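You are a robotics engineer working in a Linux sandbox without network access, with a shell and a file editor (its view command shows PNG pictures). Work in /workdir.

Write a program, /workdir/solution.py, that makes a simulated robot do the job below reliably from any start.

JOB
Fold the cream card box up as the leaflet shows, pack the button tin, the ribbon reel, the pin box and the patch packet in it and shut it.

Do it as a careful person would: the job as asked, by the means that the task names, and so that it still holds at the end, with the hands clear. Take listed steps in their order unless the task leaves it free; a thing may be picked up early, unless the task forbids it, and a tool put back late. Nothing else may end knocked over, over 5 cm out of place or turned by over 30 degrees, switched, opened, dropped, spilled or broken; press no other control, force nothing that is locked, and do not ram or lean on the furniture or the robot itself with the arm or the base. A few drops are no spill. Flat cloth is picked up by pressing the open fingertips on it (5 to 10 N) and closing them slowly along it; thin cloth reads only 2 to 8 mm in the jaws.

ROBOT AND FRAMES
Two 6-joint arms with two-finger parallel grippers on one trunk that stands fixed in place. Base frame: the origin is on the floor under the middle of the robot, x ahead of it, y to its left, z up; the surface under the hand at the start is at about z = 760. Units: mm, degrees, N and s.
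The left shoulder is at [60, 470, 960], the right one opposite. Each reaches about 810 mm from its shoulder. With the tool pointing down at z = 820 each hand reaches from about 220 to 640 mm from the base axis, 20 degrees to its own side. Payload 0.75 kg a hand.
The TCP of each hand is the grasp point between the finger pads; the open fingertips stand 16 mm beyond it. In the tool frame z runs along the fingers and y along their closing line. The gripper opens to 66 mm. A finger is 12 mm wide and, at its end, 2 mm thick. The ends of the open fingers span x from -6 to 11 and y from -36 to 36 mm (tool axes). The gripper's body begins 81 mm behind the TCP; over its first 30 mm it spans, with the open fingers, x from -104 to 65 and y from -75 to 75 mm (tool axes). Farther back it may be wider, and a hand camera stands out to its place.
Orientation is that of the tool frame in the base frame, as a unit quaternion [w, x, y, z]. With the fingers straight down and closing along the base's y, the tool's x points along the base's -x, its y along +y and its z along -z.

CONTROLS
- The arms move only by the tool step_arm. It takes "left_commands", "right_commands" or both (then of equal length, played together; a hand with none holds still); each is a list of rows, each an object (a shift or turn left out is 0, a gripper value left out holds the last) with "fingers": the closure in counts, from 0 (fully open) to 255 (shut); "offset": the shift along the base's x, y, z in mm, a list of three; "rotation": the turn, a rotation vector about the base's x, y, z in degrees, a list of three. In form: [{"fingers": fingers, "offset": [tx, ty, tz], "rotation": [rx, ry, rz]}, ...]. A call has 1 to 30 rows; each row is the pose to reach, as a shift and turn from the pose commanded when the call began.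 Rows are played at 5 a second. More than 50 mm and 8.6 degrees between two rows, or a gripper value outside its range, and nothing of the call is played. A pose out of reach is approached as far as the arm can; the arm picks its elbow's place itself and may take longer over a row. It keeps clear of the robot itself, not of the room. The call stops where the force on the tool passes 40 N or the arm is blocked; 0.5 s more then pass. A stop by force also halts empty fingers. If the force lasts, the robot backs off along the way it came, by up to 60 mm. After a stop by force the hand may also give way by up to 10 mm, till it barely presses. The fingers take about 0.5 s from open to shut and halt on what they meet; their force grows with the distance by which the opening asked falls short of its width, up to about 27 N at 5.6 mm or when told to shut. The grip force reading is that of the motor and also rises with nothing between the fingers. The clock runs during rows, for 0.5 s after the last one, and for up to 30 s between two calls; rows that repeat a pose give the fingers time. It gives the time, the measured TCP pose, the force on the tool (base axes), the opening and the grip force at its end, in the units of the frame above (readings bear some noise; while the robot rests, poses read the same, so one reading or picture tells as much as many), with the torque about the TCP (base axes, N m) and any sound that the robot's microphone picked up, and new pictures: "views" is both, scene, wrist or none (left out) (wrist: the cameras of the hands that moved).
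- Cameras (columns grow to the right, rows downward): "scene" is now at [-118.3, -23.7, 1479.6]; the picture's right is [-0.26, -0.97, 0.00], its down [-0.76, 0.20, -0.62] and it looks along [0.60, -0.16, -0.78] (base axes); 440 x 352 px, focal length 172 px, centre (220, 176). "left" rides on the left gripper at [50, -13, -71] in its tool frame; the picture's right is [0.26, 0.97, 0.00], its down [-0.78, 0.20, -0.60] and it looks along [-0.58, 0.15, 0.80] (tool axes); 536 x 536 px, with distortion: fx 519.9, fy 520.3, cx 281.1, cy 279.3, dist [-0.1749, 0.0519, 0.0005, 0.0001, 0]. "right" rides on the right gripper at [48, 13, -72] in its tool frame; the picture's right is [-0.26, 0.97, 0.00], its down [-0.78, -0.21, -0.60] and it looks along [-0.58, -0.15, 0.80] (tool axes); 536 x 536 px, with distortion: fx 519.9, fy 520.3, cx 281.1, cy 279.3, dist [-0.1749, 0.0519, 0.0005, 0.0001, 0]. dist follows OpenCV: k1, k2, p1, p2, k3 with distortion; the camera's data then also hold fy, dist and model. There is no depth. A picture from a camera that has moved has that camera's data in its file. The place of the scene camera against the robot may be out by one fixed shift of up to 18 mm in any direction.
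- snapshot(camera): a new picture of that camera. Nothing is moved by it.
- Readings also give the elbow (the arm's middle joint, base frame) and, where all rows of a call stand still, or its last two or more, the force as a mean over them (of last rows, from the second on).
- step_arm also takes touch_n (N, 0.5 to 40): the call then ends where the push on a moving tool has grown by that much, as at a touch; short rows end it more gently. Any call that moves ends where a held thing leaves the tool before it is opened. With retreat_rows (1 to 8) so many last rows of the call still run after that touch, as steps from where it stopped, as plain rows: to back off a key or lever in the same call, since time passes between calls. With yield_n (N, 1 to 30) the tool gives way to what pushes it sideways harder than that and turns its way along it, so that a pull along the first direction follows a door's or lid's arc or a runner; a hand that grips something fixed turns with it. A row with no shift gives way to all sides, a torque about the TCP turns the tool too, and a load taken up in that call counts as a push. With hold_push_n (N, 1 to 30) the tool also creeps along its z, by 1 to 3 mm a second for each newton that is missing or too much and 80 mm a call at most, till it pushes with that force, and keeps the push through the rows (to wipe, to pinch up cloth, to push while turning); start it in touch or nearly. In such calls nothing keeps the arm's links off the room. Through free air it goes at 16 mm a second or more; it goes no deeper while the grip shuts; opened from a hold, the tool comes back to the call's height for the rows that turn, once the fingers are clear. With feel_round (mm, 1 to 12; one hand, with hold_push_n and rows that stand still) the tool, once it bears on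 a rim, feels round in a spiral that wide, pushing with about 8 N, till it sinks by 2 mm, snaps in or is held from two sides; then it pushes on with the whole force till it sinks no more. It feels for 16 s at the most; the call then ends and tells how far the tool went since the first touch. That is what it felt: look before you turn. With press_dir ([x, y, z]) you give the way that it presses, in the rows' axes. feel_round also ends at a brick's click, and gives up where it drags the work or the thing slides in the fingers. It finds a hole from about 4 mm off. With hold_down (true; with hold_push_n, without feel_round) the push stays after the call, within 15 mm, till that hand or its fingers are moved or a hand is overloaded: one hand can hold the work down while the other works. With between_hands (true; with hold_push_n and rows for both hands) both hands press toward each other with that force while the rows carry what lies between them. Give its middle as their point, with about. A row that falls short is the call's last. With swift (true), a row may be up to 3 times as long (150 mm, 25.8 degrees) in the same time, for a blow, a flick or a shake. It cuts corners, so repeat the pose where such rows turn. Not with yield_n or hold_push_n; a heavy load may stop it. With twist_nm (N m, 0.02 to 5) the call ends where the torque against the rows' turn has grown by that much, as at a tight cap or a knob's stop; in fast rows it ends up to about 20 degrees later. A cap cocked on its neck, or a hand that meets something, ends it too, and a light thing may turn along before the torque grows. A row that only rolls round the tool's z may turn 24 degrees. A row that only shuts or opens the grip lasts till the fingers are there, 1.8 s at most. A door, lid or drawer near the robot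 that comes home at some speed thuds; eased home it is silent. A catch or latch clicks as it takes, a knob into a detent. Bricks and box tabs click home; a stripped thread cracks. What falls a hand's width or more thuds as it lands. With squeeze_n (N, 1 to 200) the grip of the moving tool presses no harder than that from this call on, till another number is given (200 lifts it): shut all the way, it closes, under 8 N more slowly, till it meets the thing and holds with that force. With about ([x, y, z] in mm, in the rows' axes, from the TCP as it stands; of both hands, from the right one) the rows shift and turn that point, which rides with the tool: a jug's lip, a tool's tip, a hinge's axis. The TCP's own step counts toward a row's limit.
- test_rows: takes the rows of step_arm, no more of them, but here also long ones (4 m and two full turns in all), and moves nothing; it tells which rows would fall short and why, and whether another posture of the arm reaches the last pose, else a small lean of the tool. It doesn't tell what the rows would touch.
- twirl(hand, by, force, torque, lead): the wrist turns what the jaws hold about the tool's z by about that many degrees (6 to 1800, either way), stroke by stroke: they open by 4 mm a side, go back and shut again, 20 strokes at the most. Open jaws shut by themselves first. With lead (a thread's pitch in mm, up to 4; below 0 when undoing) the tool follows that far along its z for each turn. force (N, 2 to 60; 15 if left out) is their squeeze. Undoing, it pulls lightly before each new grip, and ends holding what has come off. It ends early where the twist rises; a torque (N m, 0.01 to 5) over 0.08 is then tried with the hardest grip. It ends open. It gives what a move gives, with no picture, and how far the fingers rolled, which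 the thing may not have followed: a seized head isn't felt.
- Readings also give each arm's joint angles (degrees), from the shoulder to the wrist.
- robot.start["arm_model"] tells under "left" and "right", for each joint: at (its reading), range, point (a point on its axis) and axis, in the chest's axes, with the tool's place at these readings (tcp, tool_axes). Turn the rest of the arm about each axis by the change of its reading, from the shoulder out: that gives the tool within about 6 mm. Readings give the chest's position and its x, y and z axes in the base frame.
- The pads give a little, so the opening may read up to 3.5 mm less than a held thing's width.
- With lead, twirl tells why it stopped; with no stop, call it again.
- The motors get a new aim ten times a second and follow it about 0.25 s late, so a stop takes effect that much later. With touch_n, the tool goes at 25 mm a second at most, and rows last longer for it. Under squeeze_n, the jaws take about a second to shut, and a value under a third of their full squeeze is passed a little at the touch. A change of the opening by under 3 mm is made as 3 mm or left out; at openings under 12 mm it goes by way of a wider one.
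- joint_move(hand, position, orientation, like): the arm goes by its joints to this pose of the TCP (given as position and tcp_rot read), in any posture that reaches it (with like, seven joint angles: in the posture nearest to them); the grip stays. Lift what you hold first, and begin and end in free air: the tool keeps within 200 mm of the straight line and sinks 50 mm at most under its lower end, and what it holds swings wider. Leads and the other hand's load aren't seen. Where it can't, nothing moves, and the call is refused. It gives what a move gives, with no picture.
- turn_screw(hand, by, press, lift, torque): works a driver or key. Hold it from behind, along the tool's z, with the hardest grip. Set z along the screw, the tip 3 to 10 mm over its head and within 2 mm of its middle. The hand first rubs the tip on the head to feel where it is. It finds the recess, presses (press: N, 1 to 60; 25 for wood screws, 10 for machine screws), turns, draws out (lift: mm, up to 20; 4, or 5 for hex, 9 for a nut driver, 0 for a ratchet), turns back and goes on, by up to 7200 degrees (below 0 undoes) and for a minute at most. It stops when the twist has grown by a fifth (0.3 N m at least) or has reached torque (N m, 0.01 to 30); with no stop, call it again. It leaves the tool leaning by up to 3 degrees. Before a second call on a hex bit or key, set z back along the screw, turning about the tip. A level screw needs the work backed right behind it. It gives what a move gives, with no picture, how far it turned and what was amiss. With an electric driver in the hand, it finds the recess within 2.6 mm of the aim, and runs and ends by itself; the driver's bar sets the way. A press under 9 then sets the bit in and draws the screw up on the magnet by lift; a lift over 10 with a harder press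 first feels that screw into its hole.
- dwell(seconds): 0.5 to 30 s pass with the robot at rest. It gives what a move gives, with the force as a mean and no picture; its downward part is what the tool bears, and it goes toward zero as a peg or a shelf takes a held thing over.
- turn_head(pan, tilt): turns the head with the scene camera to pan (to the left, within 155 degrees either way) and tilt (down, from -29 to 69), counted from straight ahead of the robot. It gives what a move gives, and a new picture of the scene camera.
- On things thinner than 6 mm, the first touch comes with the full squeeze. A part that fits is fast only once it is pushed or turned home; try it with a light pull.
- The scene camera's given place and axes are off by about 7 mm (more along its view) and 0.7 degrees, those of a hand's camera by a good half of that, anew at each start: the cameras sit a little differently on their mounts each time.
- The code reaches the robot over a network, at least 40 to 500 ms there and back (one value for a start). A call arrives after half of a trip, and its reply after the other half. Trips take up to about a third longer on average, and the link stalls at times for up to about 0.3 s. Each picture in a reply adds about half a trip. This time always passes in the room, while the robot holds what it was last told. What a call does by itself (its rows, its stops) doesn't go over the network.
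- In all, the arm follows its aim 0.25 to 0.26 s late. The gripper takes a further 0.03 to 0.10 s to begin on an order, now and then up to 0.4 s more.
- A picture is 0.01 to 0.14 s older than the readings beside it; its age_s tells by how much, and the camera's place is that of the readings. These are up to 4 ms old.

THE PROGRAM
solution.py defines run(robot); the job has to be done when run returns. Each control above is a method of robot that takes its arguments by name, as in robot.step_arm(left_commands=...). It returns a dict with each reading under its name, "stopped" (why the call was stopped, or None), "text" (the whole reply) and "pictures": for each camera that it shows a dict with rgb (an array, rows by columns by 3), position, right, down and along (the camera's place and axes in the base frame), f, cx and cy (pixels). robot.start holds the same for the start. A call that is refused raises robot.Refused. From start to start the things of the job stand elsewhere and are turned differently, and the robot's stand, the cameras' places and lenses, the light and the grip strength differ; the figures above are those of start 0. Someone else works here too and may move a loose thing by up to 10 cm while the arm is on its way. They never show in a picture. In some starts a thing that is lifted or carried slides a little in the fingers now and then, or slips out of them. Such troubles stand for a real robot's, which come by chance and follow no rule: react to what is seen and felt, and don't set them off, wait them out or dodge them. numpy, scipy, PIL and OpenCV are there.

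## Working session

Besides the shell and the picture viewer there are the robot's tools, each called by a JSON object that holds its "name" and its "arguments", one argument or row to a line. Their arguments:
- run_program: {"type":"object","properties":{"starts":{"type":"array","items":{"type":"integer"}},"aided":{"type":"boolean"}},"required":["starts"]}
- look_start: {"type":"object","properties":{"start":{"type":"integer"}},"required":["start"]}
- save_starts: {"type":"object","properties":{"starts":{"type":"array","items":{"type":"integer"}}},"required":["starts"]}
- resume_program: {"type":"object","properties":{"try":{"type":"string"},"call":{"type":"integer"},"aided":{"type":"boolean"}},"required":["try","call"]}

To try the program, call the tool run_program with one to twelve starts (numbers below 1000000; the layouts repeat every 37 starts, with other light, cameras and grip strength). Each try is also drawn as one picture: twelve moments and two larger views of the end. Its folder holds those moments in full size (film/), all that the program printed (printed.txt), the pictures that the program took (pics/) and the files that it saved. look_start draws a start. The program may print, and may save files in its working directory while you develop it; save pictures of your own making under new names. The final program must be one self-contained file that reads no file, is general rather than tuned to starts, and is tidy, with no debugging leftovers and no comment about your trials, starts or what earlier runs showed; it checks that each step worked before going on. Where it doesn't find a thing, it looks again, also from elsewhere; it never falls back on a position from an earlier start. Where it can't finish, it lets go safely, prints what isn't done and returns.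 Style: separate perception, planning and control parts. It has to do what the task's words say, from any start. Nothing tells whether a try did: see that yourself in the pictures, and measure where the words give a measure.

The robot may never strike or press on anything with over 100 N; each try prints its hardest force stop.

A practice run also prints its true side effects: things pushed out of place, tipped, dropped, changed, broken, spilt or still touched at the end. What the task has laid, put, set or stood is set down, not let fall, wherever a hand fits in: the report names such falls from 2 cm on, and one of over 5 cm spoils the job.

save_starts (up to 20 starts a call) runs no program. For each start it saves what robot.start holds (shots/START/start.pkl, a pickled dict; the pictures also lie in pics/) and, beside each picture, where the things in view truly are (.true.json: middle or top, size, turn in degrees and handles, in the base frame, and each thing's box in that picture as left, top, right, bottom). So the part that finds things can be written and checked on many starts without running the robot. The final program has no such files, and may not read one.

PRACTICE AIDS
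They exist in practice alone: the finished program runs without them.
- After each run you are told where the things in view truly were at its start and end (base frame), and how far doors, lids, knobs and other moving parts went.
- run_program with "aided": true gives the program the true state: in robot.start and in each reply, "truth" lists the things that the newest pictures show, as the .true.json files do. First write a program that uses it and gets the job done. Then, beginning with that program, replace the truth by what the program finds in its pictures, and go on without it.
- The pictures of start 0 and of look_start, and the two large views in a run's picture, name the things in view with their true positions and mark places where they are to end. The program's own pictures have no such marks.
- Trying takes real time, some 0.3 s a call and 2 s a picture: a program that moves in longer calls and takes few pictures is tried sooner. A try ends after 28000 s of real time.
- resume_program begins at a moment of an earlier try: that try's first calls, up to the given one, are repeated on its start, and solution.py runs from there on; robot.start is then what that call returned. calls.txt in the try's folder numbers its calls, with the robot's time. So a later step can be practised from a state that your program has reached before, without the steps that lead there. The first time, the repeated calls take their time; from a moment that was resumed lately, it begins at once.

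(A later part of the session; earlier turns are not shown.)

{"name": "run_program", "arguments": {
  "starts": [12,18,26],
  "aided": true
}}

```text
start 12: the program ran to its end; ended at 581 s after 347 calls; force stops 12, the hardest at 49 N; side effects: none; picture: runs/060_start12/film.png
truly, at the start (base frame, mm): cream card box middle [510.0, -403.0, 761.0], turned -179.0 degrees; button tin middle [482.0, -32.0, 774.0], turned 145.0 degrees; cream card box inside top [510.0, -404.0, 763.0], turned -179.0 degrees; ribbon reel middle [461.0, 87.0, 774.0], turned 145.0 degrees; pin box middle [412.0, 17.0, 773.0], turned 145.0 degrees; patch packet middle [531.0, 38.0, 774.0], turned 145.0 degrees; cream card box right front ear middle [386.0, -286.0, 761.0], turned to -0.0 degrees (shut 90.0, open 0.0); cream card box right side middle [388.0, -404.0, 761.0], turned to 0.0 degrees (shut 90.0, open 0.0); wooden tray middle [472.0, 28.0, 766.0], turned 145.0 degrees; cream card box front wall middle [508.0, -285.0, 761.0], turned to -0.0 degrees (shut 90.0, open 0.0); cream card box wall top middle [508.0, -256.0, 761.0], turned to 0.0 degrees (shut 90.0, open 0.0); cream card box inner wall middle [508.0, -228.0, 761.0], turned to 0.0 degrees (shut 90.0, open 0.0); cream card box right back ear middle [389.0, -521.0, 761.0], turned to 0.0 degrees (shut 90.0, open 0.0); blue shorts middle [419.0, 291.0, 791.0], its own corners (two of the hem, then the upper outer ends) [[370.0, 307.0, 761.0], [412.0, 191.0, 761.0], [453.0, 240.0, 761.0], [450.0, 285.0, 761.0]], the middle of its top edge [512.0, 321.0, 765.0], 26% lying open; cream card box back wall middle [511.0, -520.0, 761.0], turned to -0.0 degrees (shut 90.0, open 0.0); cream card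 box left front ear middle [630.0, -284.0, 761.0], turned to -0.0 degrees (shut 90.0, open 0.0)
truly, at the end (base frame, mm): cream card box middle [415.0, -324.0, 762.0], turned -178.0 degrees; button tin middle [482.0, -32.0, 774.0], turned 145.0 degrees; cream card box inside top [415.0, -325.0, 763.0], turned -178.0 degrees; ribbon reel middle [461.0, 87.0, 774.0], turned 145.0 degrees; pin box middle [412.0, 17.0, 773.0], turned 145.0 degrees; patch packet middle [531.0, 38.0, 774.0], turned 145.0 degrees; cream card box right side middle [315.0, -326.0, 787.0], turned to 81.4 degrees (shut 90.0, open 0.0); cream card box right back ear middle [313.0, -443.0, 786.0], turned to -10.4 degrees (shut 90.0, open 0.0); cream card box back wall middle [419.0, -441.0, 761.0], turned to -0.0 degrees (shut 90.0, open 0.0); blue shorts middle [419.0, 291.0, 791.0], its own corners (two of the hem, then the upper outer ends) [[370.0, 307.0, 761.0], [412.0, 191.0, 761.0], [453.0, 240.0, 761.0], [450.0, 285.0, 761.0]], the middle of its top edge [512.0, 321.0, 765.0], 26% lying open; cream card box right front ear middle [307.0, -209.0, 786.0], turned to -10.3 degrees (shut 90.0, open 0.0); cream card box front wall middle [412.0, -206.0, 762.0], turned to 0.1 degrees (shut 90.0, open 0.0); cream card box left side middle [538.0, -320.0, 762.0], turned to 0.1 degrees (shut 90.0, open 0.0); cream card box left back ear middle [540.0, -437.0, 762.0], turned to 0.8 degrees (shut 90.0, open 0.0); cream card box lid middle [422.0, -553.0, 761.0], turned to 0.0 degrees (shut 90.0, open 0.0); cream card box right lid wing middle [310.0, -559.0, 762.0], turned to 0.0 degrees (shut 90.0, open 0.0)
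truly, parts that move: cream card box right front ear turns from 90 (shut) to 0 (open) degrees: -0 at the start, -29.6 to -0 on the way, -10.3 at the end; cream card box right side turns from 90 (shut) to 0 (open) degrees: 0 at the start, 0 to 149.4 on the way, 81.4 at the end; cream card box front wall turns from 90 (shut) to 0 (open) degrees: -0 at the start, -0 to 0.1 on the way, 0.1 at the end; cream card box wall top turns from 90 (shut) to 0 (open) degrees: 0 at the start, 0 to 0 on the way, -0 at the end; cream card box inner wall turns from 90 (shut) to 0 (open) degrees: 0 at the start, 0 to 0 on the way, -0 at the end; cream card box right back ear turns from 90 (shut) to 0 (open) degrees: 0 at the start, -29.7 to 0.1 on the way, -10.4 at the end; cream card box back wall turns from 90 (shut) to 0 (open) degrees: -0 at the start, -0 to 0.1 on the way, -0 at the end; cream card box left front ear turns from 90 (shut) to 0 (open) degrees: -0 at the start, -0 to 0.5 on the way, 0.4 at the end
FAIL the box is not seen as it should be

start 18: the program ran to its end; ended at 200 s after 113 calls; force stops 1, the hardest at 48 N; side effects: none; picture: runs/060_start18/film.png
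truly, at the start (base frame, mm): cream card box middle [416.0, -153.0, 761.0], turned -159.0 degrees; button tin middle [375.0, 130.0, 774.0], turned 102.0 degrees; cream card box inside top [417.0, -154.0, 763.0], turned -159.0 degrees; ribbon reel middle [441.0, 232.0, 774.0], turned 102.0 degrees; pin box middle [357.0, 214.0, 773.0], turned 102.0 degrees; patch packet middle [459.0, 148.0, 774.0], turned 102.0 degrees; cream card box front wall middle [374.0, -43.0, 761.0], turned to -0.0 degrees (shut 90.0, open 0.0); cream card box wall top middle [364.0, -17.0, 761.0], turned to 0.0 degrees (shut 90.0, open 0.0); cream card box inner wall middle [353.0, 10.0, 761.0], turned to 0.0 degrees (shut 90.0, open 0.0); cream card box right front ear middle [260.0, -87.0, 761.0], turned to -0.0 degrees (shut 90.0, open 0.0); cream card box right side middle [302.0, -197.0, 761.0], turned to 0.0 degrees (shut 90.0, open 0.0); cream card box left front ear middle [488.0, 1.0, 761.0], turned to -0.0 degrees (shut 90.0, open 0.0); wooden tray middle [408.0, 181.0, 766.0], turned 102.0 degrees; cream card box left side middle [530.0, -109.0, 761.0], turned to -0.0 degrees (shut 90.0, open 0.0); cream card box back wall middle [459.0, -262.0, 761.0], turned to -0.0 degrees (shut 90.0, open 0.0); cream card box right back ear middle [345.0, -306.0, 761.0], turned to 0.0 degrees (shut 90.0, open 0.0)
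truly, at the end (base frame, mm): cream card box middle [440.0, -186.0, 762.0], turned -156.0 degrees; button tin middle [375.0, 130.0, 774.0], turned 102.0 degrees; cream card box inside top [441.0, -188.0, 763.0], turned -156.0 degrees; ribbon reel middle [441.0, 232.0, 774.0], turned 102.0 degrees; pin box middle [357.0, 214.0, 773.0], turned 102.0 degrees; patch packet middle [459.0, 148.0, 774.0], turned 102.0 degrees; cream card box right side middle [328.0, -235.0, 762.0], turned to 0.0 degrees (shut 90.0, open 0.0); cream card box right front ear middle [281.0, -127.0, 762.0], turned to 0.0 degrees (shut 90.0, open 0.0); cream card box right back ear middle [375.0, -342.0, 762.0], turned to 0.0 degrees (shut 90.0, open 0.0); cream card box front wall middle [393.0, -79.0, 762.0], turned to 0.0 degrees (shut 90.0, open 0.0); cream card box wall top middle [381.0, -52.0, 762.0], turned to -0.0 degrees (shut 90.0, open 0.0); cream card box inner wall middle [370.0, -26.0, 762.0], turned to -0.0 degrees (shut 90.0, open 0.0); cream card box back wall middle [487.0, -294.0, 762.0], turned to -0.0 degrees (shut 90.0, open 0.0); wooden tray middle [408.0, 181.0, 766.0], turned 102.0 degrees; blue shorts middle [369.0, 541.0, 791.0], its own corners (two of the hem, then the upper outer ends) [[320.0, 557.0, 761.0], [362.0, 442.0, 761.0], [403.0, 490.0, 761.0], [400.0, 535.0, 761.0]], the middle of its top edge [462.0, 571.0, 765.0], 26% lying open; cream card box right lid wing middle [430.0, -444.0, 762.0], turned to 0.0 degrees (shut 90.0, open 0.0)
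truly, parts that move: cream card box front wall turns from 90 (shut) to 0 (open) degrees: -0 at the start, -0 to -0 on the way, 0 at the end; cream card box wall top turns from 90 (shut) to 0 (open) degrees: 0 at the start, 0 to 0 on the way, -0 at the end; cream card box inner wall turns from 90 (shut) to 0 (open) degrees: 0 at the start, 0 to 0 on the way, -0 at the end; cream card box right front ear turns from 90 (shut) to 0 (open) degrees: -0 at the start, -0.1 to 0.4 on the way, 0 at the end; cream card box right side turns from 90 (shut) to 0 (open) degrees: 0 at the start, -0.1 to 0 on the way, 0 at the end; cream card box left front ear turns from 90 (shut) to 0 (open) degrees: -0 at the start, -0 to -0 on the way, 0 at the end; cream card box left side turns from 90 (shut) to 0 (open) degrees: -0 at the start, -0 to -0 on the way, 0 at the end; cream card box back wall turns from 90 (shut) to 0 (open) degrees: -0 at the start, -0.1 to -0 on the way, -0 at the end
FAIL the blank does not go where it is slid

start 26: the program ran to its end; ended at 196 s after 113 calls; force stops 0; side effects: none; picture: runs/060_start26/film.png
truly, at the start (base frame, mm): cream card box middle [434.0, -355.0, 761.0], turned -173.0 degrees; button tin middle [349.0, 14.0, 774.0], turned 27.0 degrees; cream card box inside top [435.0, -356.0, 763.0], turned -173.0 degrees; ribbon reel middle [465.0, -23.0, 774.0], turned 27.0 degrees; pin box middle [426.0, 53.0, 773.0], turned 27.0 degrees; patch packet middle [389.0, -62.0, 774.0], turned 27.0 degrees; wooden tray middle [407.0, -4.0, 766.0], turned 27.0 degrees; cream card box back wall middle [449.0, -471.0, 761.0], turned to -0.0 degrees (shut 90.0, open 0.0); cream card box right back ear middle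 [328.0, -486.0, 761.0], turned to 0.0 degrees (shut 90.0, open 0.0); cream card box right side middle [313.0, -370.0, 761.0], turned to 0.0 degrees (shut 90.0, open 0.0); cream card box lid middle [463.0, -582.0, 761.0], turned to 0.0 degrees (shut 90.0, open 0.0); cream card box right lid wing middle [353.0, -599.0, 761.0], turned to 0.0 degrees (shut 90.0, open 0.0); cream card box left back ear middle [570.0, -455.0, 761.0], turned to 0.0 degrees (shut 90.0, open 0.0); cream card box left side middle [556.0, -339.0, 761.0], turned to -0.0 degrees (shut 90.0, open 0.0); cream card box front wall middle [420.0, -238.0, 761.0], turned to -0.0 degrees (shut 90.0, open 0.0); cream card box right front ear middle [299.0, -253.0, 761.0], turned to -0.0 degrees (shut 90.0, open 0.0)
truly, at the end (base frame, mm): cream card box middle [398.0, -355.0, 762.0], turned -176.0 degrees; button tin middle [349.0, 14.0, 774.0], turned 27.0 degrees; cream card box inside top [398.0, -357.0, 763.0], turned -176.0 degrees; ribbon reel middle [465.0, -23.0, 774.0], turned 27.0 degrees; pin box middle [426.0, 53.0, 773.0], turned 27.0 degrees; patch packet middle [389.0, -62.0, 774.0], turned 27.0 degrees; cream card box right side middle [276.0, -364.0, 762.0], turned to 0.0 degrees (shut 90.0, open 0.0); cream card box right back ear middle [285.0, -480.0, 762.0], turned to 0.0 degrees (shut 90.0, open 0.0); cream card box right front ear middle [268.0, -247.0, 762.0], turned to 0.0 degrees (shut 90.0, open 0.0); blue shorts middle [369.0, 341.0, 791.0], its own corners (two of the hem, then the upper outer ends) [[320.0, 357.0, 761.0], [362.0, 241.0, 761.0], [403.0, 290.0, 761.0], [400.0, 335.0, 761.0]], the middle of its top edge [462.0, 371.0, 765.0], 26% lying open; cream card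 box back wall middle [407.0, -472.0, 761.0], turned to -0.0 degrees (shut 90.0, open 0.0); cream card box right lid wing middle [303.0, -595.0, 762.0], turned to 0.0 degrees (shut 90.0, open 0.0); cream card box front wall middle [390.0, -238.0, 762.0], turned to 0.0 degrees (shut 90.0, open 0.0); cream card box wall top middle [388.0, -209.0, 762.0], turned to 0.0 degrees (shut 90.0, open 0.0); cream card box lid middle [415.0, -584.0, 761.0], turned to 0.0 degrees (shut 90.0, open 0.0); cream card box inner wall middle [386.0, -181.0, 762.0], turned to -0.0 degrees (shut 90.0, open 0.0)
truly, parts that move: cream card box back wall turns from 90 (shut) to 0 (open) degrees: -0 at the start, -0 to -0 on the way, -0 at the end; cream card box right back ear turns from 90 (shut) to 0 (open) degrees: 0 at the start, 0 to 0 on the way, 0 at the end; cream card box right side turns from 90 (shut) to 0 (open) degrees: 0 at the start, -0.1 to 0 on the way, 0 at the end; cream card box lid turns from 90 (shut) to 0 (open) degrees: 0 at the start, 0 to 0 on the way, 0 at the end; cream card box right lid wing turns from 90 (shut) to 0 (open) degrees: 0 at the start, 0 to 0 on the way, 0 at the end; cream card box left back ear turns from 90 (shut) to 0 (open) degrees: 0 at the start, 0 to 0 on the way, 0 at the end; cream card box left side turns from 90 (shut) to 0 (open) degrees: -0 at the start, -0 to -0 on the way, 0 at the end; cream card box front wall turns from 90 (shut) to 0 (open) degrees: -0 at the start, -0 to -0 on the way, 0 at the end
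FAIL the blank does not go where it is slid
```

```bash
cd /workdir; tail -n 70 runs/060*/log.txt | cut -c1-170
```

```text
==> runs/060_start12/log.txt <==
 t58 cal right [0.0 -0.0 -0.0 -1.5 -1.3 0.9 0.3 -0.2 -0.1 -0.4 -0.9 -4.0] [4.9 -4.5 -0.8]
  STOP stopped in row 3 (right hand): the force on the tool passed its limit at 48 N (the reading
 t91 r v11 [6.3 -3.3 -0.5] 0.99/137 
  STOP stopped in row 4 (right hand): the force on the tool passed its limit at 40 N (the reading
 t113 r v12 [6.5 -2.9 -0.5] 0.95/141 
 t132 r v13 [7.0 -4.0 0.0] 0.94/141 
 t167 cal left [-1.4 0.2 -0.3 3.8 -2.0 1.0 0.1 0.5 0.3 4.7 0.7 1.7] [7.0 -4.0 0.0]
CK find_work 182.5 
 t184 r v24 [5.7 -3.0 -0.1] 0.97/78 s+=0(+0)
  STOP stopped in row 5 (right hand): the force on the tool passed its limit at 41 N (the reading
  bend 0->5 d8 lean -16
 t210 r v25 [4.6 -2.9 -0.9] 1.00/102 s+=0(-1)
  STOP stopped in row 5 (right hand): the force on the tool passed its limit at 48 N (the reading
  bend -0->5 d8 lean -16
 t235 r v26 [3.9 -3.3 -0.5] 0.98/105 s+=0(-0)
  STOP stopped in row 5 (right hand): the force on the tool passed its limit at 42 N (the reading
  bend -0->-0 d8 lean -16
 t257 r v27 [4.4 -3.0 -0.1] 0.99/104 s+=0(-0)
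  STOP stopped in row 5 (right hand): the force on the tool passed its limit at 40 N (the reading
  bend -0->45 d8 lean -16
 t288 r v28 [7.3 -2.8 -0.3] 0.77/158 s+=0(+37)
  STOP stopped in row 2 (right hand): the force on the tool passed its limit at 40 N (the reading
  bend 37->112 d19 lean -16
 t325 r v32(x4) [6.4 -1.6 -0.5] 0.70/218 s+=-0(+57)
  bend 57->157 d31 lean -16
 t362 r v35(x3) [6.4 -2.6 -0.8] 0.67/155 s+=-0(+61)
  STOP stopped in row 5 (right hand): the force on the tool passed its limit at 49 N (the reading
  STOP stopped in row 3 (right hand): the force on the tool passed its limit at 40 N (the reading
  bend 61->111 d34 lean -16
 t396 r v39(x4) [7.5 -2.0 -0.5] 0.76/206 s+=-0(+73)
 t416 r v44(x5) [6.9 -3.0 -0.6] 0.70/188 s+=-0(+72) s-=0(+0)
  STOP stopped in row 1 (right hand): the force on the tool passed its limit at 40 N (the reading
  bend 0->50 d8 lean 0
 t445 r v45 [6.0 -3.0 -0.1] 0.82/248 s+=0(+73) s-=23(-0)
  bend 23->78 d14 lean 0
 t474 r v46 [5.3 -2.9 0.1] 0.70/318 s+=0(+73) s-=38(-0)
  bend 38->153 d20 lean 0
 t505 r v47 [5.0 -2.4 -0.9] 0.75/233 s+=0(+74) s-=73(+1)
  bend 74->162 d44 lean 0
 t535 r v48 [-8.1 -2.7 -2.3] 0.59/204 s+=0(+73) s-=82(+8) fe-=-10(+10) be-=-10(+10)
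CK fold_sides 536.8 fe-=-10 s-=82 be-=-10 be+=1
  STOP stopped in row 4 (right hand): the force on the tool passed its limit at 45 N (the reading
  STOP stopped in row 5 (right hand): the force on the tool passed its limit at 42 N (the reading
 t581 r v53(x5) [5.9 -5.1 -0.8] 0.55/308 s+=0(+88) fe-=-10(+10) be+=1(+85) be-=-10(+10)
FAIL Unfinished('the box is not seen as it should be') [('fold_ears', 1295), ('survey', 1361), ('survey', 1206)]
END 580.6 fe-=-10 s-=81 be-=-10 be+=1

==> runs/060_start18/log.txt <==
 t63 cal right [-0.0 0.1 -0.3 3.9 0.6 2.7 0.1 -0.1 -0.1 3.4 2.0 -0.2] [-6.0 10.4 1.3]
 t97 r v11 [-5.5 9.9 1.1] 0.99/157 
 t124 r v12 [-5.7 9.4 0.8] 0.99/150 
  STOP stopped in row 4 (right hand): the force on the tool passed its limit at 48 N (the reading
 t150 r v13 [-5.0 10.1 0.7] 0.99/140 
 t175 r v14 [-6.2 10.8 1.6] 0.99/138 
 t200 r v15 [-5.8 10.1 0.7] 0.99/138 
FAIL Unfinished('the blank does not go where it is slid') [('find_work', 1247), ('slide_blank', 1267)]
END 199.8 

==> runs/060_start26/log.txt <==
 t56 cal right [0.0 -0.0 -0.1 -0.7 1.1 2.9 0.0 0.3 0.3 -0.1 2.6 12.1] [-2.2 -2.1 -0.1]
 t98 r v11 [-2.9 -2.5 0.1] 1.00/146 
 t122 r v12 [-0.7 -20.6 -0.3] 0.67/152 
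 t146 r v13 [-2.6 -2.5 0.1] 1.00/143 
 t171 r v14 [-1.5 -2.9 0.1] 1.00/137 
 t195 r v15 [-1.6 -2.8 -0.2] 1.00/139 
FAIL Unfinished('the blank does not go where it is slid') [('find_work', 1247), ('slide_blank', 1267)]
END 195.4 
```

```bash
cd /workdir; wc -l src/*.py dev/control.py dev/shim.py; grep -n "def gravity" -A22 dev/control.py; grep -n "GIVE" dev/control.py
```

```text
  321 src/a_geometry.py
  388 src/b_perception.py
  185 src/c_planning.py
  260 src/d_control.py
  167 src/e_job.py
  172 dev/control.py
   88 dev/shim.py
 1581 total
6:def gravity(h,q):
7-    _,F=fk(h,q,True); tq=np.zeros(6)
8-    for k,c,m in ((1,[20,0,200],.8),(2,[0,0,100],.33),(3,[0,0,60],.4),(4,[0,0,45],.12),(5,[-15,0,15],.75)):
9-        p=apply(F[k],c)
10-        for j in range(1,k+1):
11-            a=F[j][:3,'xyz'.index('zyyzyz'[j])]; d=p-F[j][:3,3]; tq[j]+=9.81e-3*m*(d[0]*a[1]-d[1]*a[0])
12-    return tq
13-def dead_band(g): return np.array([.18,.2+.085*abs(g[1]),.33,.2,.23,.15])
14-def counts(gap): return float(np.clip((65.9-gap)/.2595,0,255)) if gap>0 else 255.
15-def jacobian(h,q,point):
16-    _,F=fk(h,q,True); A=[F[j][:3,'xyz'.index('zyyzyz'[j])] for j in range(6)]
17-    return np.array([np.r_[np.cross(a,point-f[:3,3]),a] for a,f in zip(A,F)]).T
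18-class Hand:
19-    def __init__(s,robot,name):
20-        s.robot=robot; s.name=name; s.cal=np.zeros(18); s.lag=np.zeros(6); s.bias=np.zeros(6); s.push=np.zeros(3)
21-        s.reply=robot.start; s.q=s.read(); s.cmd=fk(name,s.q-GIVE*gravity(name,s.q)); s.gap=66.; s.calibrated=False; s.synced=False
22-    def base(s,cal=None): return twist((s.cal if cal is None else cal)[12:],SH[s.name])
23-    def mount(s,cal=None): return CAMT[s.name]@twist((s.cal if cal is None else cal)[6:12],np.zeros(3))
24-    def true(s,q,cal=None): return s.base(cal)@fk(s.name,q+(s.cal if cal is None else cal)[:6])
25-    def joints(s,T):
26-        q=ik(s.name,inv(s.base())@T); return None if q is None else q-s.cal[:6]
27-    def reaches(s,T,margin=3.):
28-        q=s.joints(T); return q is not None and bool(np.all((q>LIM[:,0]+margin)&(q<LIM[:,1]-margin))) and q[2]>22 and q[4]>12
3:GIVE=np.array([.14,.14,.13,.3,.28,.3])
21:        s.reply=robot.start; s.q=s.read(); s.cmd=fk(name,s.q-GIVE*gravity(name,s.q)); s.gap=66.; s.calibrated=False; s.synced=False
52:        return fk(s.name,q-GIVE*g+COMPLY*tq+s.lag*dead_band(g)+s.bias)
```

```bash
cd /workdir; cat src/a_geometry.py
```

```text
"""Folds the cream card box up, packs the four things from the tray in it and shuts it.

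The file has five parts: geometry and models, perception, planning, control, and the job itself.
Poses are 4 x 4 matrices in the base frame; lengths are in mm, angles in degrees, forces in N.
"""
import itertools
import re

import cv2
import numpy as np
from scipy.optimize import least_squares
from scipy.spatial.transform import Rotation

TABLE = 760.0


class Unfinished(Exception):
    """A step of the job could not be brought about."""


# ======================================================================================
# Geometry
# ======================================================================================

def unit(v):
    v = np.asarray(v, float)
    return v / np.linalg.norm(v)


def heading(angle):
    return np.array([np.cos(np.radians(angle)), np.sin(np.radians(angle))])


def bearing(v):
    return float(np.degrees(np.arctan2(v[1], v[0])))


def wrap(angle, period=360.0):
    return (angle + period / 2) % period - period / 2


def rot(axis, angle):
    x, y, z = np.eye(3)['xyz'.index(axis)] if isinstance(axis, str) else unit(axis)
    cos, sin = heading(angle)
    K = np.array([[0, -z, y], [z, 0, -x], [-y, x, 0]])
    return np.eye(3) + sin * K + (1 - cos) * K @ K


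def rotvec(R):
    return Rotation.from_matrix(R).as_rotvec(degrees=True)


def from_rotvec(v):
    size = np.linalg.norm(v)
    return rot(v, size) if size > 1e-12 else np.eye(3)


def ortho(R):
    u, _, vt = np.linalg.svd(R)
    return u @ vt


def pose(R, p):
    T = np.eye(4)
    T[:3, :3] = R
    T[:3, 3] = p
    return T


def shift(x, y, z):
    return pose(np.eye(3), (x, y, z))


def inv(T):
    return pose(T[:3, :3].T, -T[:3, :3].T @ T[:3, 3])


def apply(T, points):
    return np.asarray(points, float) @ T[:3, :3].T + T[:3, 3]


def turn_about(axis, point, angle):
    R = rot(axis, angle)
    return pose(R, point - R @ np.asarray(point, float))


def twist(x, about=np.zeros(3)):
    """The small motion x = (rotation vector, shift), turning about a point."""
    R = from_rotvec(x[:3])
    return pose(R, about - R @ about + x[3:6])


def apart(A, B):
    """Distance and angle between two poses."""
    return np.linalg.norm(B[:3, 3] - A[:3, 3]), np.linalg.norm(rotvec(B[:3, :3] @ A[:3, :3].T))


def blend(A, B, t):
    R = from_rotvec(t * rotvec(B[:3, :3] @ A[:3, :3].T)) @ A[:3, :3]
    return pose(R, A[:3, 3] + t * (B[:3, 3] - A[:3, 3]))


def above(T, height):
    return shift(0, 0, height) @ T


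def drawn_back(T, length):
    return T @ shift(0, 0, -length)


def on_table(x, y, yaw):
    return pose(rot('z', yaw), (x, y, TABLE))


def place_of(T):
    return np.array([T[0, 3], T[1, 3], bearing(T[:2, 0])])


def inside(polygon, x, y):
    within = np.zeros(np.shape(x), bool)
    for (x0, y0), (x1, y1) in zip(polygon, polygon[1:] + polygon[:1]):
        if y0 != y1:
            within ^= ((y0 > y) != (y1 > y)) & (x < x0 + (y - y0) * (x1 - x0) / (y1 - y0))
    return within


# ======================================================================================
# Model of the arms
# ======================================================================================

DOWN = np.diag([-1.0, 1.0, -1.0])
TIP = np.array([2.9, 0.0, 16.7])  # midway between the fingertips, in the tool frame
OPEN = 66.0
SHOULDER = {'left': np.array([60.0, 470.0, 960.0]), 'right': np.array([60.0, -470.0, 960.0])}
AXES = 'zyyzyz'
LINKS = ((0, 0, 0), (59.5, 0, 300), (0, 0, 200), (0, 0, 100), (0, 0, 104.8), (0, 0, 95.1))
MASSES = ((1, (20, 0, 200), 0.8), (2, (0, 0, 100), 0.33), (3, (0, 0, 60), 0.4),
          (4, (0, 0, 45), 0.12), (5, (-15, 0, 15), 0.75))
# Joint ranges, narrowed so as to keep off the stretched elbow and the straight wrist.
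RANGES = np.array([[-170, 170], [-100, 66], [24, 168], [-168, 168], [19, 121], [-168, 168]], float)
SAG = np.array([0.14, 0.14, 0.13, 0.3, 0.28, 0.3])  # degrees per N m of weight
COMPLIANCE = np.array([0.2, 0.18, 0.2, 0.4, 0.4, 0.5])  # degrees per N m of push
MOUNT = {
    'right': pose(ortho(np.array([[-0.2565, 0.9665, 0], [-0.776, -0.206, -0.596], [-0.576, -0.153, 0.803]]).T),
                  (48.6, 13.3, -73.4)),
    'left': pose(ortho(np.array([[0.2565, 0.9665, 0], [-0.776, 0.206, -0.596], [-0.576, 0.153, 0.803]]).T),
                 (48.8, -13.2, -72.4))}


def joint_frames(side, q):
    """The frames of the six joints, and that of the tool."""
    T = shift(*SHOULDER[side])
    chain = []
    for axis, angle, link in zip(AXES, q, LINKS):
        T = T @ pose(rot(axis, angle), (0, 0, 0))
        chain.append(T)
        T = T @ shift(*link)
    return chain + [T]


def forward(side, q):
    return joint_frames(side, q)[-1]


def inverse(side, T):
    """Joint angles for a tool pose with the elbow up, or None out of reach."""
    wrist = T[:3, 3] - 199.9 * T[:3, 2] - SHOULDER[side]
    upper, fore, crook = np.hypot(59.5, 300), 300.0, bearing((300, 59.5))
    cos = (wrist @ wrist - upper ** 2 - fore ** 2) / (2 * upper * fore)
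    if abs(cos) > 1:
        return None
    bend = np.degrees(np.arccos(cos))
    q1 = bearing(wrist)
    q2 = bearing((wrist[2], np.hypot(*wrist[:2]))) - bearing((upper, 0) + fore * heading(bend)) - crook
    q3 = bend + crook
    M = (rot('z', q1) @ rot('y', q2 + q3)).T @ T[:3, :3]
    q5 = np.degrees(np.arccos(np.clip(M[2, 2], -1, 1)))
    return np.array([q1, q2, q3, bearing(M[:2, 2]), q5, bearing((-M[2, 0], M[2, 1]))])


def torques(chain, point, force, joints=6):
    """What a force at a point asks of the first joints, in N m."""
    result = np.zeros(6)
    for j, frame in enumerate(chain[:joints]):
        result[j] = frame[:3, 'xyz'.index(AXES[j])] @ np.cross(point - frame[:3, 3], force) / 1000
    return result


def weight_torques(chain):
    return sum(torques(chain, apply(chain[k], centre), (0, 0, -9.81 * mass), k + 1) for k, centre, mass in MASSES)


def finger_points(sign, gap):
    """Points on the edges of one finger, in the tool frame."""
    return np.array([(x, sign * (gap / 2 + y), TIP[2] - h) for h in np.linspace(0, 62, 12)
                     for x, y in ((-2 - 0.41 * h, 0.12 * h), (7.8 + 0.41 * h, 0.12 * h),
                                  (7.8 + 0.25 * h, 1.3 + 0.43 * h), (-2 - 0.25 * h, 1.3 + 0.43 * h))])


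def tip_pose(R, point, y=0.0, x=0.0):
    """The tool pose that has the place (x, y) in the plane of the fingertips at a point."""
    return pose(R, np.asarray(point, float) - R @ (TIP + (x, y, 0)))


class Arm:
    """An arm's true geometry: offsets of its six joints, of its camera's mount and of its foot."""

    def __init__(self, side):
        self.side = side
        self.offsets = np.zeros(18)
        self.calibrated = False

    def foot(self):
        return twist(self.offsets[12:], SHOULDER[self.side])

    def mount(self):
        return MOUNT[self.side] @ twist(self.offsets[6:12])

    def tool(self, q):
        return self.foot() @ forward(self.side, q + self.offsets[:6])

    def camera(self, q):
        return self.tool(q) @ self.mount()

    def joints(self, T):
        q = inverse(self.side, inv(self.foot()) @ T)
        return None if q is None else q - self.offsets[:6]

    def ease(self, *path):
        """How many degrees the joints keep inside their ranges along a path; negative if it can't be done."""
        Q = [self.joints(T) for T in path]
        if any(q is None for q in Q):
            return -999.0
        Q = np.array(Q)
        if len(Q) > 1 and np.abs(np.diff(Q, axis=0)).max() > 150:
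            return -500.0
        return float(min((Q - RANGES[:, 0]).min(), (RANGES[:, 1] - Q).min()))


# ======================================================================================
# Model of the box
# ======================================================================================
# Box frame: origin under the middle of the floor, y toward the front wall, z up.
# '+' names the panels on the side of +x, which lies away from the robot.

CARD = 3.0


def mirrored(points):
    return [(-x, y) for x, y in points][::-1]


def symmetric(points):
    return points + mirrored(points)


SIDE = [(96.5, -88.4), (147.3, -88.4), (147.3, 88.4), (96.5, 88.4)]
FRONT_EAR = [(99.6, 88.4), (145.6, 88.4), (145.6, 127.5), (135.4, 148), (99.6, 148)]
BACK_EAR = [(99.6, -146), (135.4, -146), (145.6, -126.7), (145.6, -88.4), (99.6, -88.4)]
WING = [(91.5, -309.4), (135.1, -291.8), (135, -195.4), (127.5, -180), (118.5, -166), (109, -156),
        (100, -150), (91.5, -148.5)]
SLOT = [(35, 82.6), (35, 87), (71.2, 87), (71.2, 82.6)]
# name: parent, middle of the crease, direction away from the parent, outline in the flat blank
PANELS = {
    'floor': (None, None, None, symmetric([(96.5, -91.5), (96.5, 91.5)])),
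    'side+': ('floor', (96.5, 0), (1, 0), SIDE),
    'side-': ('floor', (-96.5, 0), (-1, 0), mirrored(SIDE)),
    'front ear+': ('side+', (122, 88.4), (0, 1), FRONT_EAR),
    'front ear-': ('side-', (-122, 88.4), (0, 1), mirrored(FRONT_EAR)),
    'back ear+': ('side+', (122, -88.4), (0, -1), BACK_EAR),
    'back ear-': ('side-', (-122, -88.4), (0, -1), mirrored(BACK_EAR)),
    'front': ('floor', (0, 91.5), (0, 1), symmetric([(97.5, 91.5), (97.5, 142.6)])),
    'top': ('front', (0, 142.6), (0, 1), symmetric([(94, 142.6), (94, 149.3)])),
    'inner': ('top', (0, 149.3), (0, 1),
              symmetric([(94, 149.3), (91.6, 198.4), (71, 198.4), (69, 201.3), (38, 201.3), (36, 198.4)])),
    'back': ('floor', (0, -91.5), (0, -1), symmetric([(96.5, -142.7), (96.5, -91.5)])),
    'lid': ('back', (0, -142.7), (0, -1), symmetric([(92.9, -316), (92.9, -142.7)])),
    'wing+': ('lid', (91.5, -230), (1, 0), WING),
    'wing-': ('lid', (-91.5, -230), (-1, 0), mirrored(WING)),
    'flap': ('lid', (0, -316), (0, -1), symmetric([(75.1, -358.6), (87.5, -316)]))}
NAMES = list(PANELS)
HINGES = NAMES[1:]


def signed(name, sign):
    return name + ('+' if sign > 0 else '-')


def panel_frames(angles):
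    """For each panel, the motion that takes it from the flat blank to its folded place."""
    frames = {'floor': np.eye(4)}
    for name in HINGES:
        parent, (x, y), (dx, dy), _ = PANELS[name]
        angle = angles.get(name, 0.0)
        frames[name] = frames[parent] @ turn_about((dy, -dx, 0), (x, y, CARD / 2), angle) if angle else frames[parent]
    return frames


def rest_angle(reached):
    """Where a crease springs back to from the farthest angle that it was bent to."""
    return max(0.0, 0.6 * (reached - 14))


class Box:
    """What is known of the box: its pose, the angles of its creases, and how far each is in doubt."""

    def __init__(self, T, angles=None, doubt=None):
        self.pose = T
        self.angles = {**dict.fromkeys(HINGES, 0.0), **(angles or {})}
        self.doubt = dict(doubt or {})

    def expect(self, name, angle, doubt=8.0):
        self.angles[name] = float(angle)
        self.doubt[name] = doubt

    def point(self, x, y, z):
        return apply(self.pose, (x, y, z))

    def facing(self, R):
        """A tool orientation that is given in the box's axes, counted from straight down."""
        return self.pose[:3, :3] @ R @ DOWN
```

```bash
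cd /workdir; cat src/d_control.py
```

```text
# ======================================================================================
# Control
# ======================================================================================

class Link:
    """The robot, and its newest reply."""

    def __init__(self, robot):
        self.robot = robot
        self.reply = robot.start
        self.clicks = 0

    def call(self, control, **arguments):
        reply = getattr(self.robot, control)(**arguments)
        if 'left_position' in reply:
            self.reply = reply
        self.clicks += sum(line.count('click') for line in re.findall('heard.*', reply['text']))
        return reply

    def picture(self, camera):
        return self.call('snapshot', camera=camera)['pictures'][camera]


class Hand:
    """Moves one soft arm along true poses: its orders allow for sag, friction and the push that is wanted."""

    def __init__(self, link, side, room):
        self.link, self.side, self.room, self.arm = link, side, room, Arm(side)
        self.q = self.joints()  # what the arm is meant to be at
        self.gap = OPEN
        self.push = np.zeros(3)
        self.slack = np.zeros(6)  # at which end of its friction each joint stands
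        self.bias = np.zeros(6)
        self.ordered = forward(side, self.q - SAG * weight_torques(joint_frames(side, self.q)))
        self.in_step = False  # whether the robot's commanded pose is known to be self.ordered
        self.lost_hold = False

    def reading(self, name):
        return self.link.reply[self.side + '_' + name]

    def read_pose(self):
        w, x, y, z = self.reading('tcp_rot')
        return pose(Rotation.from_quat((x, y, z, w)).as_matrix(), self.reading('position'))

    def joints(self):
        return inverse(self.side, self.read_pose())

    def now(self):
        return self.arm.tool(self.joints())

    def aim(self):
        return self.arm.tool(self.q)

    def opening(self):
        return self.reading('finger_gap')

    def force(self):
        return np.array(self.link.reply.get(self.side + '_mean force', self.reading('wrist_force')))

    def error(self):
        return apply(self.now(), TIP) - apply(self.aim(), TIP)

    def order(self, q):
        """The pose to command so that the joints come to q and the fingertips push with self.push."""
        chain = joint_frames(self.side, q)
        weight, load = weight_torques(chain), torques(chain, apply(chain[-1], TIP), self.push)
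        loaded = 1.7 * np.clip(load / 4, -1, 1)
        self.slack = np.clip(self.slack + 5 * (q - self.q) + np.clip(0.15 * load, -0.4, 0.4),
                             np.maximum(loaded, 0) - 1, np.minimum(loaded, 0) + 1)
        self.q = q
        friction = np.array([0.18, 0.2 + 0.085 * abs(weight[1]), 0.33, 0.2, 0.23, 0.15])
        return forward(self.side, q + SAG * weight + COMPLIANCE * load + self.slack * friction + self.bias)

    def row(self, T, gap):
        return {'offset': (T[:3, 3] - self.ordered[:3, 3]).tolist(),
                'rotation': rotvec(T[:3, :3] @ self.ordered[:3, :3].T).tolist(),
                'fingers': float(np.clip((65.9 - gap) / 0.2595, 0, 255)) if gap > 0 else 255.0}

    def send(self, orders, **options):
        """Plays (pose, gap) orders.  Tells whether they ran to their end."""
        while orders:
            distance, angle = apart(self.ordered, orders[0][0])
            steps = int(max(distance / 45, angle / 8)) + 1
            orders = [(blend(self.ordered, orders[0][0], k / steps), orders[0][1]) for k in range(1, steps)] + orders
            rows = [self.row(T, gap) for T, gap in orders[:30]]
            reply = self.link.call('step_arm', **{self.side + '_commands': rows}, **options)
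            done, self.ordered = len(rows), orders[len(rows) - 1][0]
            if 'out of reach' in reply['text']:
                self.in_step = False
            if reply['stopped']:
                self.ordered, self.in_step = self.read_pose(), False
                if 'held thing left' not in reply['stopped']:
                    self.q, self.push, self.slack, self.bias = self.joints(), np.zeros(3), np.zeros(6), np.zeros(6)
                    return False
                self.lost_hold = True
                done = int(re.search(r'row (\d+)', reply['stopped']).group(1)) - 1
            orders = orders[done:]
        return True

    def follow(self, path, speed=6.0, gap=None, hold=0, push=(0, 0, 0), **options):
        """Goes along poses, or (pose, gap) pairs, at speed mm a row, and stays for hold more rows."""
        if gap is not None:
            self.gap = gap
        waypoints, start = [], self.aim()
        for item in path:
            T, end_gap = item if isinstance(item, tuple) else (item, self.gap)
            distance, angle = apart(start, T)
            steps = int(max(distance / speed, angle / min(7.0, 0.6 * speed))) + 1
            waypoints += [(self.arm.joints(blend(start, T, t)), self.gap + t * (end_gap - self.gap))
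                          for t in np.arange(1, steps + 1) / steps]
            start, self.gap = T, end_gap
        if any(q is None for q, _ in waypoints):
            raise Unfinished('a pose is out of the %s hand\'s reach' % self.side)
        waypoints += [(waypoints[-1][0] if waypoints else self.q, self.gap)] * hold
        orders = []
        for q, row_gap in waypoints:
            self.push = self.push + np.clip(np.asarray(push, float) - self.push, -3, 3)
            orders.append((self.order(q), row_gap))
        return self.send(orders, **options)

    def travel(self, T, gap=None, hold=0):
        """A free move along a line in joint space, kept from dipping and from swinging out to the leaflet."""
        start, end = self.q, self.arm.joints(T)
        if end is None:
            raise Unfinished('a pose is out of the %s hand\'s reach' % self.side)
        floor = min(self.aim()[2, 3], T[2, 3])
        allowed = max(self.room.overreach(self.aim()), self.room.overreach(T))
        path, previous = [self.aim()], self.aim()
        for t in np.linspace(0, 1, int(abs(end - start).max() / 2) + 2)[1:]:
            plain = self.arm.tool(start + t * (end - start))
            raised = shift(min(0.0, allowed - self.room.overreach(plain)), 0, max(0.0, floor - plain[2, 3])) @ plain
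            here = raised if self.arm.joints(raised) is not None else plain
            distance, angle = apart(path[-1], here)
            if distance > 34 or angle > 6.9:
                path.append(previous)
            previous = here
        if not self.follow(path[1:] + [T], 35, gap, hold):
            raise Unfinished('the %s hand met something on its way' % self.side)
        self.get_in_step()

    def get_in_step(self):
        """After a stop the commanded pose is uncertain; in free air it can be set anew."""
        if not self.in_step:
            T = self.order(self.q)
            x, y, z, w = Rotation.from_matrix(T[:3, :3]).as_quat().tolist()
            self.link.call('joint_move', hand=self.side, position=T[:3, 3].tolist(), orientation=[w, x, y, z],
                           like=self.reading('joint angles'))
            self.ordered, self.in_step = T, True

    def servo(self, path, speed=3.0, within=1.2, tries=3, limit=28.0, gap=None, hold=0, **options):
        """Follows a path, then leans into what error is left.  Tells whether the hand got there."""
        self.follow(path, speed, gap, hold, **options)
        for _ in range(tries):
            error = np.linalg.norm(self.error())
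            if error < within or np.linalg.norm(self.force()) > limit:
                break
            self.bias = self.bias + (self.q - self.joints()) * min(1.0, 5 / error)
            self.follow([], hold=1, **options)
        return np.linalg.norm(self.error()) < 2 * within

    def relax(self):
        """Takes the leaning back."""
        orders, steps = [], int(abs(self.bias).max() / 0.4) + 1
        if self.bias.any():
            for self.bias in np.linspace(self.bias, np.zeros(6), steps + 1)[1:]:
                orders.append((self.order(self.q), self.gap))
        self.send(orders)

    def trimmed(self, force):
        """The push to ask for next, so that the hand comes to press down with this force."""
        return np.array([0, 0, np.clip(self.push[2] - 0.6 * (force - self.force()[2]), -force - 15, 0)])

    def press(self, force, within=3.0):
        push = (0, 0, min(self.push[2], -0.7 * force))
        for _ in range(5):
            self.follow([], hold=max(2, int(abs(push[2] - self.push[2]) / 3) + 1), push=push)
            if abs(self.force()[2] - force) < within:
                break
            push = self.trimmed(force)

    def stand(self, T, force, gap=OPEN):
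        """Sets the fingertips down from above at the pose T, and presses."""
        self.servo([(above(T, 7), gap)], 10, within=1.0, tries=2)
        self.follow([T], 2)
        self.press(force)

    def over(self, T):
        """The pose straight above T at which the fingertips are clear."""
        return above(T, max(0.0, TABLE + self.room.height - apply(T, TIP)[2]))

    def rise(self):
        """Lets the push go and draws the hand straight up."""
        self.follow([above(self.aim(), 7)], 3)
        self.bias = np.zeros(6)
        self.follow([self.over(self.aim())], 18)
        self.get_in_step()

    def look(self):
        picture = self.link.picture(self.side)
        view = View(picture, self.now() @ self.arm.mount())
        view.joints = self.joints()
        view.mask_fingers(self.arm.mount(), self.opening(), 7 if self.arm.calibrated else 32)
        return view


def bend(hand, crease, start, goal, depth, outside=0.0):
    """One stroke.  Gives the angle that the panel got to; less than planned where it slipped off the finger."""
    tilt = -2.8 if start < 12 else 0.0
    hand.travel(hand.over(crease.at(0, OPEN, depth - outside)), OPEN)
    if outside:
        hand.follow([crease.at(tilt, OPEN, depth - outside, 8)], 10)
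    hand.stand(crease.at(tilt, OPEN, depth), 24)

    gap, surplus = crease.gap(start, depth, tilt), 0.0
    if start < 32:
        hand.follow([(crease.at(tilt, gap + 2, depth), gap + 2)], 1.5, push=hand.push)
        hand.follow([crease.at(tilt, gap, depth)], 5, gap=0, hold=4, push=hand.push, squeeze_n=9)
        surplus = float(np.clip(hand.opening() - gap + 1, -6, 4))
    rows = crease.stroke(start, goal, depth + surplus)
    if start < 12:
        rows = [(start, t, gap + surplus) for t in (-2, -0.5, 1.5)] + rows

    reached = start
    for part in np.array_split(rows, (len(rows) + 4) // 5) if rows else []:
        riding = start < 32 and part[0][0] - part[0][1] < 38
        path = [(crease.at(t, g - 1, depth), g - (5 if riding else 1)) for _, t, g in part]
        angle, tilt, gap = part[-1]
        ran = hand.follow(path, 6 if riding else 8, path[0][1] if riding else None,
                          push=hand.trimmed(24 if angle < 140 else 28), squeeze_n=9 if riding else 25)
        if not ran or (riding and hand.opening() < gap - 7):
            break
        reached = angle

    gap = min(OPEN, hand.opening() + 6)
    hand.follow([(crease.at(tilt, gap, depth), gap)], 2, hand.opening(), push=(0, 0, -14))
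    hand.follow([(crease.at(t, OPEN, depth), OPEN) for t in (min(tilt, 25), 0)], 5, push=(0, 0, -10))
    hand.rise()
    return reached


def sweep_ear(hand, rows):
    hand.travel(hand.over(rows[0][0]), OPEN)
    hand.stand(rows[0][0], 22)
    for part in (rows[1:3], rows[3:4], rows[4:6], rows[6:9]):
        hand.follow(part, 7, push=hand.trimmed(22), squeeze_n=12)
    hand.follow([rows[9][0]], gap=0, hold=3, push=hand.push)
    hand.follow(rows[7:3:-1], 4, gap=12, push=(0, 0, -14))
    hand.rise()


def slide(hand, start, end, gap):
    """Slides the box over the table with both fingertips pressed on the card."""
    hand.travel(hand.over(start), gap)
    hand.stand(start, 12, gap)
    way = end[:3, 3] - start[:3, 3]
    hand.servo([end], 8, within=2.5, push=hand.push + 4 * way / max(np.linalg.norm(way), 5))
    hand.relax()
    hand.rise()
```

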